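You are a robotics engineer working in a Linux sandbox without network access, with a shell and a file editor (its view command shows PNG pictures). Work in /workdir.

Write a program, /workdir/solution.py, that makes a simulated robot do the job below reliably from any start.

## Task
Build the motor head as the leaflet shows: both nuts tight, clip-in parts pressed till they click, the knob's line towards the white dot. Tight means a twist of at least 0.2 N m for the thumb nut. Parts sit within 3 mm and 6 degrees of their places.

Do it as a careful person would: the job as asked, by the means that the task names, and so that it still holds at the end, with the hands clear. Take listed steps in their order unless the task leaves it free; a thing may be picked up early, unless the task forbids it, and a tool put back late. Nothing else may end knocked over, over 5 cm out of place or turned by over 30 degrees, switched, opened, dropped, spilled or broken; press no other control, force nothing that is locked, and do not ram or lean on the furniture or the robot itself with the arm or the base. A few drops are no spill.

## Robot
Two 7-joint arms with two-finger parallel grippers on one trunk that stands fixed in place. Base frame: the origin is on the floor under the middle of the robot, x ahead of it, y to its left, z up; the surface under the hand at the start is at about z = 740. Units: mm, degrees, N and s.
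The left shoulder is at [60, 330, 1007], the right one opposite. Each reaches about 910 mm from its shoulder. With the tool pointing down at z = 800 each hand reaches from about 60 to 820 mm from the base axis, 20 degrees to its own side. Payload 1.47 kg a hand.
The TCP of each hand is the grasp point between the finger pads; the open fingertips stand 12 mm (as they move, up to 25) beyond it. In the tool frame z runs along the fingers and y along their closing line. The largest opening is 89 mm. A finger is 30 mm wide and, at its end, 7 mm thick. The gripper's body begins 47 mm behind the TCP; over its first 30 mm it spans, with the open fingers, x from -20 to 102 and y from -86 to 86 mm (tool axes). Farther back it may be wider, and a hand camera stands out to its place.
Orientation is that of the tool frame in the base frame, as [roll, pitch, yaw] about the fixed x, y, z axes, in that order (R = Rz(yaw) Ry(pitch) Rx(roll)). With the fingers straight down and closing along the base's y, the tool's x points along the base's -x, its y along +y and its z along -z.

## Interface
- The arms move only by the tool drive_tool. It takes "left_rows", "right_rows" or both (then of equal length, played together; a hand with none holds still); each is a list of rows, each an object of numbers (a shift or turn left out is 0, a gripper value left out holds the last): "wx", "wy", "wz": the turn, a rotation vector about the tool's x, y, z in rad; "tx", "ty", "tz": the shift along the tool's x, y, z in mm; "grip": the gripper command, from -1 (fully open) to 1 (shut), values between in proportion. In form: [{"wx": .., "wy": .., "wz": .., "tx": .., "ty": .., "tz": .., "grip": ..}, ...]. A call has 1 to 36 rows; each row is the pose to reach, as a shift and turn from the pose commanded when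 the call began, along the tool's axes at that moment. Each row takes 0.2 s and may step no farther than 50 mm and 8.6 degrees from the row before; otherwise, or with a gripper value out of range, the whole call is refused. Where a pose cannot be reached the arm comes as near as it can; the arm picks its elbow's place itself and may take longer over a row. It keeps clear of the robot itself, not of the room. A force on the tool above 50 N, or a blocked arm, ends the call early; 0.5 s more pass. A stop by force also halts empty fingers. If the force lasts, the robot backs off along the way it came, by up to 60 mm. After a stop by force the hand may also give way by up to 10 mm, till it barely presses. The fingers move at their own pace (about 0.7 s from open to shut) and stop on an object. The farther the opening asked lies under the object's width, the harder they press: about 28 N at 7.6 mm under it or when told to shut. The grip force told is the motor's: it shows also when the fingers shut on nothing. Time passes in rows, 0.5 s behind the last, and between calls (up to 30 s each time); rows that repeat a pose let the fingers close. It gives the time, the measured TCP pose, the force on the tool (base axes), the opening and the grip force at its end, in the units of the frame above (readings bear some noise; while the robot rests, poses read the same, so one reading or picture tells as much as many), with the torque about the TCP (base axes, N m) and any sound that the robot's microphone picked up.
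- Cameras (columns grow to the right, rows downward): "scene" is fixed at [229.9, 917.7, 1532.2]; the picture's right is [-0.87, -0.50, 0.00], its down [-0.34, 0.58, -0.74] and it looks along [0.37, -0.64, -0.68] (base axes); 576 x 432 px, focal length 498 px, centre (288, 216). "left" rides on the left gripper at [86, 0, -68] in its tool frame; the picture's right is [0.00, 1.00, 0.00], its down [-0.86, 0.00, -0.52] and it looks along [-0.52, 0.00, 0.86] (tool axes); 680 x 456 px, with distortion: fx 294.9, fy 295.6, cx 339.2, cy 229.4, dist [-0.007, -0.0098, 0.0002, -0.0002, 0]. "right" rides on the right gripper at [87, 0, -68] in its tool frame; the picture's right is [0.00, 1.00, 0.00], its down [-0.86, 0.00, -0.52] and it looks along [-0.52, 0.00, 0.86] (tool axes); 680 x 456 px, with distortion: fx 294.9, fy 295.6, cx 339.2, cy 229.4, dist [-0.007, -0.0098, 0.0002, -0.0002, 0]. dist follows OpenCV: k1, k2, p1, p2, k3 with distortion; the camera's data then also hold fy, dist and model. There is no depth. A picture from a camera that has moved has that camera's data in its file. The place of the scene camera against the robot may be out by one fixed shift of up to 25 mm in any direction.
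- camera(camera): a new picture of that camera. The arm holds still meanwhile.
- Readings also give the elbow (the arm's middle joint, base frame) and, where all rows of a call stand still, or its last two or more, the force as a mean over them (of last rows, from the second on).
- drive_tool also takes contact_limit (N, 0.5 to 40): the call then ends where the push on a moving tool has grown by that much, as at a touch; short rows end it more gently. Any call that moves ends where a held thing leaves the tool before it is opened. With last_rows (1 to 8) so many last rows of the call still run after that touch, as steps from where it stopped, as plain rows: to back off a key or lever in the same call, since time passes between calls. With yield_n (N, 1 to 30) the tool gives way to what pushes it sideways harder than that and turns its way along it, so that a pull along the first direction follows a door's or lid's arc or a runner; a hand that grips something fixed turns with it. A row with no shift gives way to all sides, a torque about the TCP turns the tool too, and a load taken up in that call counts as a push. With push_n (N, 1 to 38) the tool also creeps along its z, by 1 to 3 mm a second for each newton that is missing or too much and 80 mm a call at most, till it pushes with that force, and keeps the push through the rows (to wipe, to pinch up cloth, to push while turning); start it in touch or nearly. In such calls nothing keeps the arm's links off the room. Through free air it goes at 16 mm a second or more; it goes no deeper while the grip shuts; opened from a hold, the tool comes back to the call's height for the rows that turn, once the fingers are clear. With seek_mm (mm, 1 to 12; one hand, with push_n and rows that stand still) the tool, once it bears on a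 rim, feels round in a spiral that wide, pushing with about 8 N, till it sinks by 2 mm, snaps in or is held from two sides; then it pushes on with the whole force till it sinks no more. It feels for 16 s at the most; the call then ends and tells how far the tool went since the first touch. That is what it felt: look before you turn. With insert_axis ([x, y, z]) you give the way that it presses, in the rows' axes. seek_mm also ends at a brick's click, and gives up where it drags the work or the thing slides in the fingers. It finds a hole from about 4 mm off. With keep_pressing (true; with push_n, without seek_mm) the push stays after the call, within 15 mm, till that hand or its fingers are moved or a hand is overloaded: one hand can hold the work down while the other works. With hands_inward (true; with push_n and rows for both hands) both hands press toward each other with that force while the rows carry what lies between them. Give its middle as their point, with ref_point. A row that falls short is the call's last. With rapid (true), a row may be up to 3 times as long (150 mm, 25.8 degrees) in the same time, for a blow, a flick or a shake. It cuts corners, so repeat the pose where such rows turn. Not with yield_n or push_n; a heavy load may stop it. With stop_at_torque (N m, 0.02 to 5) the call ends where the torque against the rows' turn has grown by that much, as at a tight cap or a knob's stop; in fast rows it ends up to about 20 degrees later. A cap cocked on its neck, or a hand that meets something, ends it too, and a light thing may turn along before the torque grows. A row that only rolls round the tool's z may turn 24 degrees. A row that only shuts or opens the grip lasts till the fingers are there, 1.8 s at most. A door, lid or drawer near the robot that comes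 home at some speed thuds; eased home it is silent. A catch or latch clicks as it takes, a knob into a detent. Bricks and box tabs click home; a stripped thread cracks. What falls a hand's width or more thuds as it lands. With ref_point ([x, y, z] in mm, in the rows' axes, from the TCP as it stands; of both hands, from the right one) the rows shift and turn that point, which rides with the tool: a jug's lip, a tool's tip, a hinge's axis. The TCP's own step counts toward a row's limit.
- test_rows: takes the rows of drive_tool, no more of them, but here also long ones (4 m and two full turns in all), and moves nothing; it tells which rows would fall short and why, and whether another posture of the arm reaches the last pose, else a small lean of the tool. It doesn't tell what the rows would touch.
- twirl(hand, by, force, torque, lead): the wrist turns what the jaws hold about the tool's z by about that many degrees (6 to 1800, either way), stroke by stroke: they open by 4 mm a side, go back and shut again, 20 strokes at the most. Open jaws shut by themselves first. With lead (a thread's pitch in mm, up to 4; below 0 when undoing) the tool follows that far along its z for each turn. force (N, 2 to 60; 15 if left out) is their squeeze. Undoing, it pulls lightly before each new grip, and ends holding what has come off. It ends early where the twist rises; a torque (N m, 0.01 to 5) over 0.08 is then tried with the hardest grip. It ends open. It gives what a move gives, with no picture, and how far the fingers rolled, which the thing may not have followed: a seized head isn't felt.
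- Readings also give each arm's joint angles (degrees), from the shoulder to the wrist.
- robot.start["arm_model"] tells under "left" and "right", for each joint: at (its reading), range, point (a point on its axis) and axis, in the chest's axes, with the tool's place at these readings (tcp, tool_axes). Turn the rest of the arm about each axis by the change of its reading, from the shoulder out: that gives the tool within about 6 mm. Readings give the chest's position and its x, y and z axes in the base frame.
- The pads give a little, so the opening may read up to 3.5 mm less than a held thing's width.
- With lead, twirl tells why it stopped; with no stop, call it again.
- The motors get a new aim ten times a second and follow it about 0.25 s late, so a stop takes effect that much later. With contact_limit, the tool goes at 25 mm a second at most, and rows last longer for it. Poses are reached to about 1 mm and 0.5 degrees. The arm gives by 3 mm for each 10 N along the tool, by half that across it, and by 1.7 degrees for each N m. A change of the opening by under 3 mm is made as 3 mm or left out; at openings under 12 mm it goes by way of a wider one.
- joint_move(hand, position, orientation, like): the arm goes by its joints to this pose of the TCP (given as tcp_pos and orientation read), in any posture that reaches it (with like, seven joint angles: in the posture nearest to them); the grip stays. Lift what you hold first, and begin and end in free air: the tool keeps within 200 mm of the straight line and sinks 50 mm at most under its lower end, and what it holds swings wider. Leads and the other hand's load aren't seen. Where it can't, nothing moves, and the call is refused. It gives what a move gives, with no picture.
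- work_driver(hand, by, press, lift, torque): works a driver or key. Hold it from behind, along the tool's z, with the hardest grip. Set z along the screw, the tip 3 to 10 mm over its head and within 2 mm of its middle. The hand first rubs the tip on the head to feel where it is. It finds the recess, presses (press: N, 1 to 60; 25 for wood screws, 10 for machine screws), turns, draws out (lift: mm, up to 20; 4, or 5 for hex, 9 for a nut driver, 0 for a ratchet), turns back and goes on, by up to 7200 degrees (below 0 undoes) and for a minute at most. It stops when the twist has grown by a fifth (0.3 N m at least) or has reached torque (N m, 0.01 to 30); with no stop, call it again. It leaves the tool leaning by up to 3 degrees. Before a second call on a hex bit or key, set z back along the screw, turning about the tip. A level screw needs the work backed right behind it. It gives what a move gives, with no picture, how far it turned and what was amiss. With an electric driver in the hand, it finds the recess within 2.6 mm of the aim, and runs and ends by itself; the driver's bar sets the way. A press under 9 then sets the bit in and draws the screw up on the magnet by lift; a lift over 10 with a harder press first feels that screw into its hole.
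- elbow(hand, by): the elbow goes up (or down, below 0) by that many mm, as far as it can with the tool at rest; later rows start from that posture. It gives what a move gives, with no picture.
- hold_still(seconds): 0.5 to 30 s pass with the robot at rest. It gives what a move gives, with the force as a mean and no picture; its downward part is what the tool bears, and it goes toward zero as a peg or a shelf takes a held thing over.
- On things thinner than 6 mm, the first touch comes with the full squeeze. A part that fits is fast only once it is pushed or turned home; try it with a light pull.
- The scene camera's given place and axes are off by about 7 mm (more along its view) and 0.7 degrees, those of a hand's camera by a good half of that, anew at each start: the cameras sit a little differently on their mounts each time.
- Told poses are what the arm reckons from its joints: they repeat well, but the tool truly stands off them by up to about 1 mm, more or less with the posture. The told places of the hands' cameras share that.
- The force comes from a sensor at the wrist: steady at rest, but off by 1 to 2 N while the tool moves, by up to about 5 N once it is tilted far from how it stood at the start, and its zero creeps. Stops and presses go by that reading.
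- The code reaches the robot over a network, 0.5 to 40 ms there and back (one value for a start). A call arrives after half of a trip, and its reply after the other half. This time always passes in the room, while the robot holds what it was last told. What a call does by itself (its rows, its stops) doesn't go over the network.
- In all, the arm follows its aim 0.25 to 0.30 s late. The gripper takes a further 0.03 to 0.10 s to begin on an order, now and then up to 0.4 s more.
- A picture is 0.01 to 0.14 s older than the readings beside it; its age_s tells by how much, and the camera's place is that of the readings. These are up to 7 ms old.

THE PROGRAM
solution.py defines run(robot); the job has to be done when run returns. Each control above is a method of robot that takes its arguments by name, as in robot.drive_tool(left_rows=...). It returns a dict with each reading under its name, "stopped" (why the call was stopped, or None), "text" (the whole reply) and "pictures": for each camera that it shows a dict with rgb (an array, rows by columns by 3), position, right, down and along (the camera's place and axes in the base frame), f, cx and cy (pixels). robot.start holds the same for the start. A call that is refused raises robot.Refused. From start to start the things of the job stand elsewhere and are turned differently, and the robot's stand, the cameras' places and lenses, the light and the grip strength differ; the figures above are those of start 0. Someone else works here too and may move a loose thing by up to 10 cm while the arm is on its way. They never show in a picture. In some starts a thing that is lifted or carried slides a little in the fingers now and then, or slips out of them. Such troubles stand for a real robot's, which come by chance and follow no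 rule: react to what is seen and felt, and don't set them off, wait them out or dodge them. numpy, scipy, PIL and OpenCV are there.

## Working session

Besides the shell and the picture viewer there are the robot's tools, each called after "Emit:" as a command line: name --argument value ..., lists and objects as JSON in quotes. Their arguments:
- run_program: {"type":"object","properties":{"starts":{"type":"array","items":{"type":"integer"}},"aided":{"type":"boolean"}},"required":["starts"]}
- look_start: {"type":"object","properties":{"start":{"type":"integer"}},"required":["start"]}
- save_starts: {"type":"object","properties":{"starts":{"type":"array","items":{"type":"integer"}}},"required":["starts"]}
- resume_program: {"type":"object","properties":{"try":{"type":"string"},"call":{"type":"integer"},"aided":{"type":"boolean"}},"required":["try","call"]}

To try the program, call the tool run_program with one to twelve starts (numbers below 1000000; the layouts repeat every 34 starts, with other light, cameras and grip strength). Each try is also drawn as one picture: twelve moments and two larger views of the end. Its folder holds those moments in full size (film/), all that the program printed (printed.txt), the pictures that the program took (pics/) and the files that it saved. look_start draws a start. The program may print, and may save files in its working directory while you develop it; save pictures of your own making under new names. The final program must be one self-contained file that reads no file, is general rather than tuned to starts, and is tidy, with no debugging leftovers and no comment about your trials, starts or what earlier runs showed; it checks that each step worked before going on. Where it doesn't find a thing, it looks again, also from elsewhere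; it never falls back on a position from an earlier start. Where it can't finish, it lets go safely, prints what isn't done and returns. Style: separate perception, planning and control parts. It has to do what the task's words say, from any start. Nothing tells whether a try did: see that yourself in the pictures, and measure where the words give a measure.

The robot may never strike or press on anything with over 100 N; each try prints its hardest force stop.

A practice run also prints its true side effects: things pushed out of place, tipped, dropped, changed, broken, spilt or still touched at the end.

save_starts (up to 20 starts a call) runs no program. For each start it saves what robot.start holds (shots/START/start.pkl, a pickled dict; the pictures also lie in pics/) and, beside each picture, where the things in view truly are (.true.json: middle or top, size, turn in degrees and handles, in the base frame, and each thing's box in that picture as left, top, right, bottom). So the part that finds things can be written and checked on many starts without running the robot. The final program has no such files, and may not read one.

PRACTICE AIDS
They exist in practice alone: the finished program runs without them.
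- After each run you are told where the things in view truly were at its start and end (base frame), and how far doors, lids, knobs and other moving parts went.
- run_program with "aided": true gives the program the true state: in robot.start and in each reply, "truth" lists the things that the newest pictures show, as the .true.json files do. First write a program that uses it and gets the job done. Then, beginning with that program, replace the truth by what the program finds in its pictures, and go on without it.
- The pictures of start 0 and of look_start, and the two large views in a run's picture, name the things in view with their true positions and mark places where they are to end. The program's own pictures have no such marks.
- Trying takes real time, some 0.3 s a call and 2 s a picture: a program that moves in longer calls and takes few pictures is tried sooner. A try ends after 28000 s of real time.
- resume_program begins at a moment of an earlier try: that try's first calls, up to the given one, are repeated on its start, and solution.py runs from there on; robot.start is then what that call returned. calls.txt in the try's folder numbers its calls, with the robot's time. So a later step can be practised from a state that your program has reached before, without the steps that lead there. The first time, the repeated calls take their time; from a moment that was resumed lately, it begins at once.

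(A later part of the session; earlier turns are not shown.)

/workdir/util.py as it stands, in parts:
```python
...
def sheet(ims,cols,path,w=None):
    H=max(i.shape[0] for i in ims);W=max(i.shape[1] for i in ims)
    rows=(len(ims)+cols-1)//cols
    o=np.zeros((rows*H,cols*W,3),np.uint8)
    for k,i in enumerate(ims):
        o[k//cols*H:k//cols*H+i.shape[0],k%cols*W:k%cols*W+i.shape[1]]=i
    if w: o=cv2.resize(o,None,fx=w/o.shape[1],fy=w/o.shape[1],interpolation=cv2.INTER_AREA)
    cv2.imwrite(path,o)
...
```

```bash
cd /workdir && cat base.py exp4.py dev.py t_survey.py util.py py show.sh; cat exph.py exp3.py
```

```text
import numpy as np, cv2, pickle, time
from scipy.spatial.transform import Rotation as Rot
np.set_printoptions(precision=2,suppress=True,linewidth=160)
DOWN=np.diag([-1.,1,-1])
def Rz(a): return Rot.from_euler('z',a,degrees=True).as_matrix()
def Ry(a): return Rot.from_euler('y',a,degrees=True).as_matrix()
def Rx(a): return Rot.from_euler('x',a,degrees=True).as_matrix()
class X:
    def __init__(s,robot):
        s.r=robot; s.last=dict(robot.start); s.n=0
    def upd(s,o):
        s.last.update(o); return o
    def pose(s,h):
        return np.array(s.last[h+'_tcp_pos'],float),Rot.from_euler('xyz',s.last[h+'_orientation'],degrees=True).as_matrix()
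    def go(s,h,p,R=None,grip=None,step=40,rs=8,hold=1,**kw):
        for _ in range(5):
            p0,R0=s.pose(h)
            if R is None: R=R0
            d=R0.T@(np.array(p,float)-p0); w=Rot.from_matrix(R0.T@R).as_rotvec()
            n=int(max(1,np.ceil(np.linalg.norm(d)/step),np.ceil(np.degrees(np.linalg.norm(w))/rs)))
            m=min(n,36-hold)
            rows=[]
            for i in list(range(1,m+1))+[m]*hold:
                r=dict(zip(('tx','ty','tz','wx','wy','wz'),map(float,list(d*i/n)+list(w*i/n))))
                if grip is not None: r['grip']=grip
                rows.append(r)
            o=s.upd(s.r.drive_tool(**{h+'_rows':rows},**kw))
            if m==n or o['stopped']: break
        p0,R0=s.pose(h)

        return o
    def shot(s,c,name):
        o=s.upd(s.r.camera(camera=c)); pic=o['pictures'][c]
        pic=dict(pic); pic['truth']=o.get('truth')
        if c!='scene': pic['tool']=s.pose(c)
        pickle.dump(pic,open(name+'.pkl','wb')); cv2.imwrite(name+'.png',pic['rgb'][...,::-1]); return o
    def campose(s,eye,along,down):
        a=np.array(along,float);a/=np.linalg.norm(a);d=np.array(down,float);d-=a*(a@d);d/=np.linalg.norm(d)
        C=np.stack([np.cross(d,a),d,a],1)
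        T=np.array([[0,1,0],[-.857,0,-.516],[-.516,0,.857]]).T
        R=C@T.T
        R=Rot.from_matrix(R).as_matrix()
        return np.array(eye)-R@np.array([86.5,0,-68]),R
def vrot(axis,a):
    c,s=np.cos(a),np.sin(a);M=np.zeros(np.shape(a)+(3,3));i,j,k={'z':(0,1,2),'y':(2,0,1)}[axis]
    M[...,i,i]=c;M[...,j,j]=c;M[...,j,i]=s;M[...,i,j]=-s;M[...,k,k]=1;return M
LIM=np.array([[-175,175],[-116,118],[-175,175],[-3,181],[-175,175],[-95,178],[-175,175.]])
def ik(h,p,R):
    sg=1 if h=='right' else -1;S=np.array([60,-330.*sg,1007]);a=np.array([52.5,0,293]);b=np.array([-77.5,0,342.5])
    q7=np.radians(np.arange(-172,173,2.));R6=R@np.diag([-1,-1,1.])@vrot('z',-q7)
    W=p-S-R6@np.array([-76,0,246.8]);d2=(W**2).sum(1);la,lb=np.linalg.norm(a),np.linalg.norm(b)
    with np.errstate(invalid='ignore'):
        q4=np.arccos((d2-la*la-lb*lb)/(2*la*lb))+np.arctan2(a[0],a[2])-np.arctan2(b[0],b[2])
        c=vrot('y',-q4)@a+b;v=np.einsum('nji,nj->ni',R6,W);out=[];el=[]
        for s6 in(1,-1):
            q6=np.arctan2(-v[:,0],v[:,2])+s6*np.arccos(c[:,2]/np.hypot(v[:,0],v[:,2]))
            R5=R6@vrot('y',-q6);w=np.einsum('nji,nj->ni',R5,W);q5=np.arctan2(c[:,1],c[:,0])-np.arctan2(w[:,1],w[:,0])
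            R3=R5@vrot('z',-q5)@vrot('y',-q4)
            for s2 in(1,-1):
                q2=s2*np.arccos(np.clip(R3[:,2,2],-1,1));q1=np.arctan2(s2*R3[:,1,2],s2*R3[:,0,2]);q3=np.arctan2(s2*R3[:,2,1],-s2*R3[:,2,0])
                out.append(np.stack([sg*q1,q2,sg*q3,q4,sg*q5,q6,sg*q7],1));el.append(S+R3@a)
    Q=(np.degrees(np.concatenate(out))+180)%360-180;E=np.concatenate(el)
    m=np.minimum(Q-LIM[:,0],LIM[:,1]-Q).min(1);ok=(m>3)&(Q[:,3]>32)
    Q,E,m=Q[ok],E[ok],m[ok]
    if not len(Q): return None
    cost=np.maximum(0,30-m)*3-(E[:,2]-1007)*.3+np.abs(Q[:,[0,2,4]]).sum(1)*.15
    return Q[cost.argmin()]
def jm(x,h,p,R):
    q=ik(h,np.array(p,float),R)
    if q is None: print('no ik',h,p); return None
    t=time.time()
    try: o=x.upd(x.r.joint_move(hand=h,position=[float(v) for v in p],orientation=Rot.from_matrix(R).as_euler('xyz',degrees=True).tolist(),like=q.tolist()))
    except x.r.Refused as e: print('refused',h,p,e); return None

    return o
def view(x,h,name,c,dist,tilt=0,az=0,roll=0,safe=None):
    al=Rz(az)@np.array([np.sin(np.radians(tilt)),0,-np.cos(np.radians(tilt))])
    dn=Rz(az)@np.array([np.cos(np.radians(tilt)),0,np.sin(np.radians(tilt))])
    dn=Rot.from_rotvec(al*np.radians(roll)).apply(dn)
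    p,R=x.campose(np.array(c)-al*dist,al,dn)
    if ik(h,p,R) is None: print('no ik',name); return
    if safe and p[2]<safe:
        up=np.array([p[0],p[1],safe])
        if jm(x,h,up,R) is None: return
        x.go(h,p,R,hold=2)
    elif jm(x,h,p,R) is None: return
    t=time.time();x.shot(h,name);print(name,'shot',round(time.time()-t,2))
    if safe and p[2]<safe: x.go(h,up,R)
SURVEY=[('left',(430,120,1060),(600,180),-140),('left',(620,0,1120),(620,60),-100),('left',(610,180,1130),(620,180),0),('left',(760,430,1110),(720,430),0),
('left',(600,680,1110),(620,620),40),('left',(640,400,1120),(620,330),90),('left',(440,500,1100),(540,500),120),
('right',(430,-200,1060),(600,-150),130),('right',(640,-20,1120),(620,-60),90),('right',(600,-100,1130),(600,-60),0),('right',(760,-230,1110),(760,-230),0),
('right',(620,-400,1110),(640,-330),-70),('right',(440,-330,1100),(540,-300),-110)]
def lookpose(x,eye,t,b):
    return x.campose(eye,np.array([t[0],t[1],740.])-eye,-Rz(b)[:,0])
def run(robot):
    x=X(robot)
    x.go('right',[330,-450,1080],Rz(-50)@DOWN)
    for i,(h,eye,t,b) in enumerate(SURVEY):
        if i==7: jm(x,'left',[330,450,1080],Rz(180)@DOWN)
        p,R=lookpose(x,np.array(eye,float),t,b)
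        if jm(x,h,p,R) is None: continue
        o=robot.camera(camera=h);pic=dict(o['pictures'][h]);pic.update(tool=x.pose(h),width=x.last[h+'_grip_width'],hand=h,truth=robot.start.get('truth'))
        pickle.dump(pic,open('s%02d.pkl'%i,'wb'))
"""dev: loads src modules + helpers"""
import os;os.environ['OMP_NUM_THREADS']='1';os.environ['OPENBLAS_NUM_THREADS']='1'
import glob,pickle,time,sys
LOG=[]
def trace(*a): LOG.append(a)
for _f in sorted(glob.glob('/workdir/src/*.py')): exec(compile(open(_f).read(),_f,'exec'))
from util import sheet
cv2.setNumThreads(1)
np.set_printoptions(precision=2,suppress=True,linewidth=170)
NAMES={'head deck':DECK,'motor gasket':GASKET,'built motor':MOTOR,'motor mount':MOUNT,'exhaust filter':FILTER,'head cover':COVER,'air filter pad':PAD,'silencer block':SILENCER,'cord post':POST,'speed board':BOARD,'round capacitor':CAPACITOR,'square relay':RELAY,'thumb nut':NUT,'red rocker':ROCKER,'pilot lens':LAMP,'speed knob':KNOB}
def survey(start,W=None):
    mounts=(W or World()).cameras;V=[]
    for f in sorted(glob.glob(f'/workdir/runs/01[234]_start{start}/s??.pkl')):
        p=pickle.load(open(f,'rb'));V.append(View(p,mounts[p['hand']],Thing(hand_kind(round(p['width'])),pose(p['tool'][1],p['tool'][0]))))
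    return V,mounts,p['truth']
def overlay(v,things,s=1.5,hand=False):
    im=cv2.resize(v.image.astype(np.uint8)[...,::-1],None,fx=s,fy=s,interpolation=cv2.INTER_CUBIC)
    for t in list(things)+([v.hand] if hand else []):
        f=find_edges(v,t,1)
        if f is None: continue
        for p in (v.project(f[0])[0]+.5)*s-.5: cv2.circle(im,(int(p[0]*8),int(p[1]*8)),5,(255,255,0),-1,cv2.LINE_AA,3)
    return im
def crop(v,t,size=300,things=None):
    uv=v.project(moved(t.pose,t.kind.shape.hull))[0];lo,hi=uv.min(0),uv.max(0);c=(lo+hi)/2;h=min((hi-lo).max()*.62+4,340)
    M=np.array([[2*h/size,0,c[0]-h],[0,2*h/size,c[1]-h]],'f');im=cv2.warpAffine(v.image.astype(np.uint8),M,(size,size),flags=cv2.INTER_CUBIC|cv2.WARP_INVERSE_MAP)[...,::-1].copy()
    for tt in things or [t]:
        f=find_edges(v,tt,1)
        if f is not None:
            for p in (v.project(f[0])[0]-c+h)*size/2/h: cv2.circle(im,(int(p[0]*8),int(p[1]*8)),6,(255,255,0),-1,cv2.LINE_AA,3)
    return im
KINDS={k.name:k for k in list(globals().values()) if isinstance(k,Kind)}
def load(st,views=True):
    W=World();c,t,th=pickle.load(open(f'/workdir/worlds/{st}.pkl','rb'))
    for h in c: W.cameras[h].offset,W.cameras[h].pivot=c[h]
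    W.table=Table(*t);W.things=[Thing(KINDS[n],p) for n,p in th]
    if not views: return W
    V,_,truth=survey(st,W);return W,V,truth
def best_views(V,p,n=3,thing=None):
    c=[v for v in V if v.project(np.array(p,float))[1] and v.owner[v.cell(v.project(np.array(p,float))[0])]!=id(v.hand)]
    return sorted(c,key=lambda v:np.linalg.norm(v.eye-p))[:n]
from dev import *
for st in map(int,sys.argv[1:]):
    W=World();V,cams,truth=survey(st,W);t=time.time();LOG.clear()
    W.survey(V);out=[]
    for _,n,f in LOG[len(LANDMARKS):]:
        if f is None: out.append(n+' NONE');continue
        th=f.thing;tr=[a for a in truth if NAMES.get(a['name']) is th.kind]
        e=min([np.linalg.norm(th.centre-a['centre']) for a in tr],default=-1)
        if e>2.5 or (f.quality<3.5 or f.support<.6) and th.kind not in(MOTOR,LEAFLET): out.append('%s q%.1f s%.2f l%d e%.0f'%(n,f.quality,f.support,lean(th.pose),e))
    print(st,round(time.time()-t),[k.name for k in W.missing()],'; '.join(out),flush=True)
    pickle.dump(({h:(c.offset,c.pivot) for h,c in cams.items()},(W.table.low,W.table.high),[(t.kind.name,t.pose) for t in W.things]),open(f'worlds/{st}.pkl','wb'))
import cv2,numpy as np,pickle,json,glob,os
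def sheet(ims,cols,path,w=None):
    H=max(i.shape[0] for i in ims);W=max(i.shape[1] for i in ims)
    rows=(len(ims)+cols-1)//cols
    o=np.zeros((rows*H,cols*W,3),np.uint8)
    for k,i in enumerate(ims):
        o[k//cols*H:k//cols*H+i.shape[0],k%cols*W:k%cols*W+i.shape[1]]=i
    if w: o=cv2.resize(o,None,fx=w/o.shape[1],fy=w/o.shape[1],interpolation=cv2.INTER_AREA)
    cv2.imwrite(path,o)
def zoom(path,box,s,out):
    im=cv2.imread(path);x0,y0,x1,y1=box
    cv2.imwrite(out,cv2.resize(im[y0:y1,x0:x1],None,fx=s,fy=s,interpolation=cv2.INTER_CUBIC))
def views(run,fs,cols=2,s=1.5,out='v/a.png',flip=True):
    ims=[]
    for f in fs:
        im=cv2.imread(glob.glob(f'runs/{run}*/**/'+f+'.png',recursive=True)[0])
        if flip: im=im[::-1,::-1]
        ims.append(cv2.resize(im,None,fx=s,fy=s,interpolation=cv2.INTER_CUBIC))
    sheet(ims,cols,out)
#!/bin/bash
PYTHONPATH=/workdir:$PYTHONPATH exec python "$@"
#!/bin/bash
d=$(ls -d runs/* | tail -1)
sed 's/the commanded pose now lies on the row.s line, as far along as the tool got//; s/stopped in row//; s/(left hand): the force on the tool changed by as much as was asked/TOUCH/; s/wrist_torque/T/; s/ft_force/F/; s/tcp_pos/p/; s/grip_width/w/' $d/printed.txt | grep -v '^go\|^jm' | cut -c1-${1:-520}
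def say(o,tag=''):
    t=o['text'];keep=[l for l in t.split('\n') if not any(k in l for k in('right_','joint angles','elbow','chest','left_orientation','truth','joints allow','grip_force'))]
    print('   >>',tag,' | '.join(keep).replace('left_','')[:700])
def tool(yaw,tilt=0,az=0):
    return Rot.from_rotvec(Rz(az)@[0,-1,0]*np.radians(tilt)).as_matrix()@Rz(yaw)@DOWN
def still(x,h,n,grip=None,**k):
    r={} if grip is None else {'grip':grip}
    o=x.upd(x.r.drive_tool(**{h+'_rows':[dict(r,tx=0.)]*n},**k));return o
def G(w): return float(np.clip(1-w/44.4,-1,1))
def truth(x,name):
    o=x.r.camera(camera='scene');print('TRUTH',[(t['name'],t['centre'],t['yaw'],t['tilt']) for t in o['truth'] if any(n in t['name'] for n in name)])
def pick(x,h,p,R,w0,up=120):
    p=np.array(p,float)
    jm(x,h,p+[0,0,up],R);x.go(h,p+[0,0,40],R,grip=G(w0));x.go(h,p,R,step=15)
    say(still(x,h,1,grip=1.),'grip');x.go(h,p+[0,0,up],R,step=25);say(x.upd(x.r.hold_still(seconds=.5)),'weigh')
def run(robot):
    x=X(robot);h='left'
    D=np.array([614,183,740.]);RD=Rz(-86)
    R=tool(180)
    x.go(h,[560,300,1020],R)
    pick(x,h,[660,585,740+132+25],R,75,up=30)
    x.go(h,[620,560,1070],R,step=20)
    R2=Rz(93)@R
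    x.go(h,[606,400,1070],R2,step=20);x.go(h,[614,183,1070],R2,step=20)
    say(x.go(h,[614,183,740+8+157+30],R2,step=10,contact_limit=5),'down')
    say(x.go(h,[614,183,740+8+157-10],R2,step=3,contact_limit=5),'touch')
    say(still(x,h,2,push_n=12,seek_mm=4),'seek')
    say(still(x,h,10,push_n=30),'push30')
    say(x.upd(robot.hold_still(seconds=1)),'hold')
    say(still(x,h,3),'zero rows')
    say(x.upd(robot.drive_tool(left_rows=[{'tz':-3.}]*2)),'up3')
    say(still(x,h,4,push_n=2),'push2')
    say(still(x,h,1,grip=G(70)),'open');say(x.go(h,[614,183,1000],R2),'up');truth(x,['cover','deck'])
    for nut,sx in (([604,423],-1),([432,51],1)):
        R=tool(180)
        x.go(h,[nut[0],nut[1],1000],R)
        pick(x,h,[nut[0],nut[1],740+8+25],R,50,up=150)
        t=D+RD@[61*sx,61,0];R=tool(90+180+4) if sx<0 else tool(94)
        x.go(h,[nut[0],nut[1],1000],R);x.go(h,t+[0,0,260],R);x.go(h,t+[0,0,156+33+8],R)
        say(x.go(h,t+[0,0,140+33],R,step=3,contact_limit=4),'touch')
        say(still(x,h,2,push_n=6,seek_mm=3),'seek')
        for k in range(3):
            o=x.upd(robot.twirl(hand=h,by=1440,force=20,torque=.35,lead=1.));say(o,'twirl')
            if 'twist' in o['text'] or 'tight' in o['text']: break
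        x.go(h,t+[0,0,260],grip=G(60));truth(x,['nut','deck','cover'])
    x.go(h,[560,180,1030],tool(180),grip=-1.);x.shot('left','a')
```

View /workdir/start0/pics/000_scene.png

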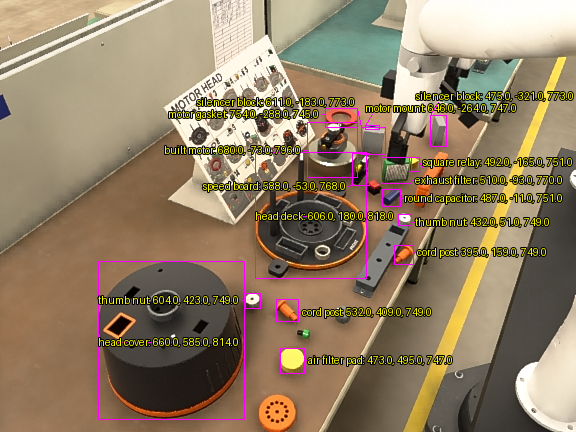

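```bash
cd /workdir && ls runs/003_start0 runs/004_start0 runs/005_start0 runs/006_start2 runs/007_start16 runs/008_start16 | head -150; ls runs | tail -5; cat runs/011*/calls.txt | head -40
```

```text
runs/003_start0:
calls.txt
film
film.png
leaf_145_165.pkl
leaf_145_165.png
leaf_145_265.pkl
leaf_145_265.png
leaf_145_360.pkl
leaf_145_360.png
leaf_145_70.pkl
leaf_145_70.png
leaf_235_165.pkl
leaf_235_165.png
leaf_235_265.pkl
leaf_235_265.png
leaf_235_360.pkl
leaf_235_360.png
leaf_235_70.pkl
leaf_235_70.png
leaf_70_165.pkl
leaf_70_165.png
leaf_70_265.pkl
leaf_70_265.png
leaf_70_360.pkl
leaf_70_360.png
leaf_70_70.pkl
leaf_70_70.png
pics
printed.txt
solution.py

runs/004_start0:
calls.txt
film
film.png
leaf_135_260.pkl
leaf_135_260.png
leaf_135_320.pkl
leaf_135_320.png
leaf_135_385.pkl
leaf_135_385.png
leaf_200_260.pkl
leaf_200_260.png
leaf_200_320.pkl
leaf_200_320.png
leaf_200_385.pkl
leaf_200_385.png
leaf_70_320.pkl
leaf_70_320.png
leaf_70_385.pkl
leaf_70_385.png
pics
printed.txt
solution.py

runs/005_start0:
calls.txt
film
film.png
l_a.pkl
l_a.png
l_b.pkl
l_b.png
l_c.pkl
l_c.png
l_d.pkl
l_d.png
l_e.pkl
l_e.png
l_f.pkl
l_f.png
l_g.pkl
l_g.png
l_h.pkl
l_h.png
pics
printed.txt
r_a.pkl
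r_a.png
r_b.pkl
r_b.png
r_c.pkl
r_c.png
r_c2.pkl
r_c2.png
r_d.pkl
r_d.png
r_e.pkl
r_e.png
r_f.pkl
r_f.png
solution.py

runs/006_start2:
c6.pkl
c6.png
c7.pkl
c7.png
c8.pkl
c8.png
c9.pkl
c9.png
calls.txt
d1.pkl
d1.png
d10.pkl
d10.png
d11.pkl
d11.png
d12.pkl
d12.png
d13.pkl
d13.png
d14.pkl
d14.png
d15.pkl
d15.png
d16.pkl
d16.png
d17.pkl
d17.png
d18.pkl
d18.png
d2.pkl
d2.png
d3.pkl
d3.png
d4.pkl
d4.png
d5.pkl
d5.png
d6.pkl
d6.png
d7.pkl
d7.png
d8.pkl
d8.png
d9.pkl
d9.png
film
film.png
pics
printed.txt
solution.py

runs/007_start16:
c1.pkl
c1.png
c2.pkl
014_start63
014_start64
014_start65
014_start66
014_start67
1 6.3 s joint_move
2 10.8 s joint_move
3 12.2 s drive_tool
4 13.6 s drive_tool
5 15.3 s drive_tool
6 17.0 s drive_tool
7 18.1 s hold_still
8 20.4 s drive_tool
9 21.8 s drive_tool
10 23.6 s drive_tool
11 26.2 s drive_tool
12 28.8 s drive_tool
13 30.6 s drive_tool
14 31.9 s drive_tool
15 32.0 s camera
16 33.5 s drive_tool
17 35.5 s drive_tool
18 38.1 s drive_tool
19 40.6 s drive_tool
20 42.0 s drive_tool
21 42.0 s camera
22 44.1 s joint_move
23 45.7 s drive_tool
24 47.0 s drive_tool
25 48.2 s drive_tool
26 50.4 s drive_tool
27 51.4 s hold_still
28 53.6 s drive_tool
29 56.3 s drive_tool
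30 58.1 s drive_tool
31 59.7 s drive_tool
32 63.5 s drive_tool
33 66.1 s drive_tool
34 67.9 s drive_tool
35 69.9 s drive_tool
36 69.9 s camera
37 73.2 s drive_tool
38 73.3 s camera
39 76.0 s joint_move
40 77.0 s drive_tool
```

```bash
cd /workdir && rm -f v/*.png && ./py - <<'E'
from util import *
fs=['leaf_200_260','leaf_200_320','leaf_200_385','leaf_135_260','leaf_135_320','leaf_135_385']
ims=[cv2.imread(f'runs/004_start0/{f}.png') for f in fs]
sheet(ims,3,'v/a.png')
ims=[cv2.imread(f) for f in sorted(glob.glob('runs/007_start16/c*.png'))[:6]]
sheet(ims,3,'v/b.png')
E
```

```text
(no output)
```

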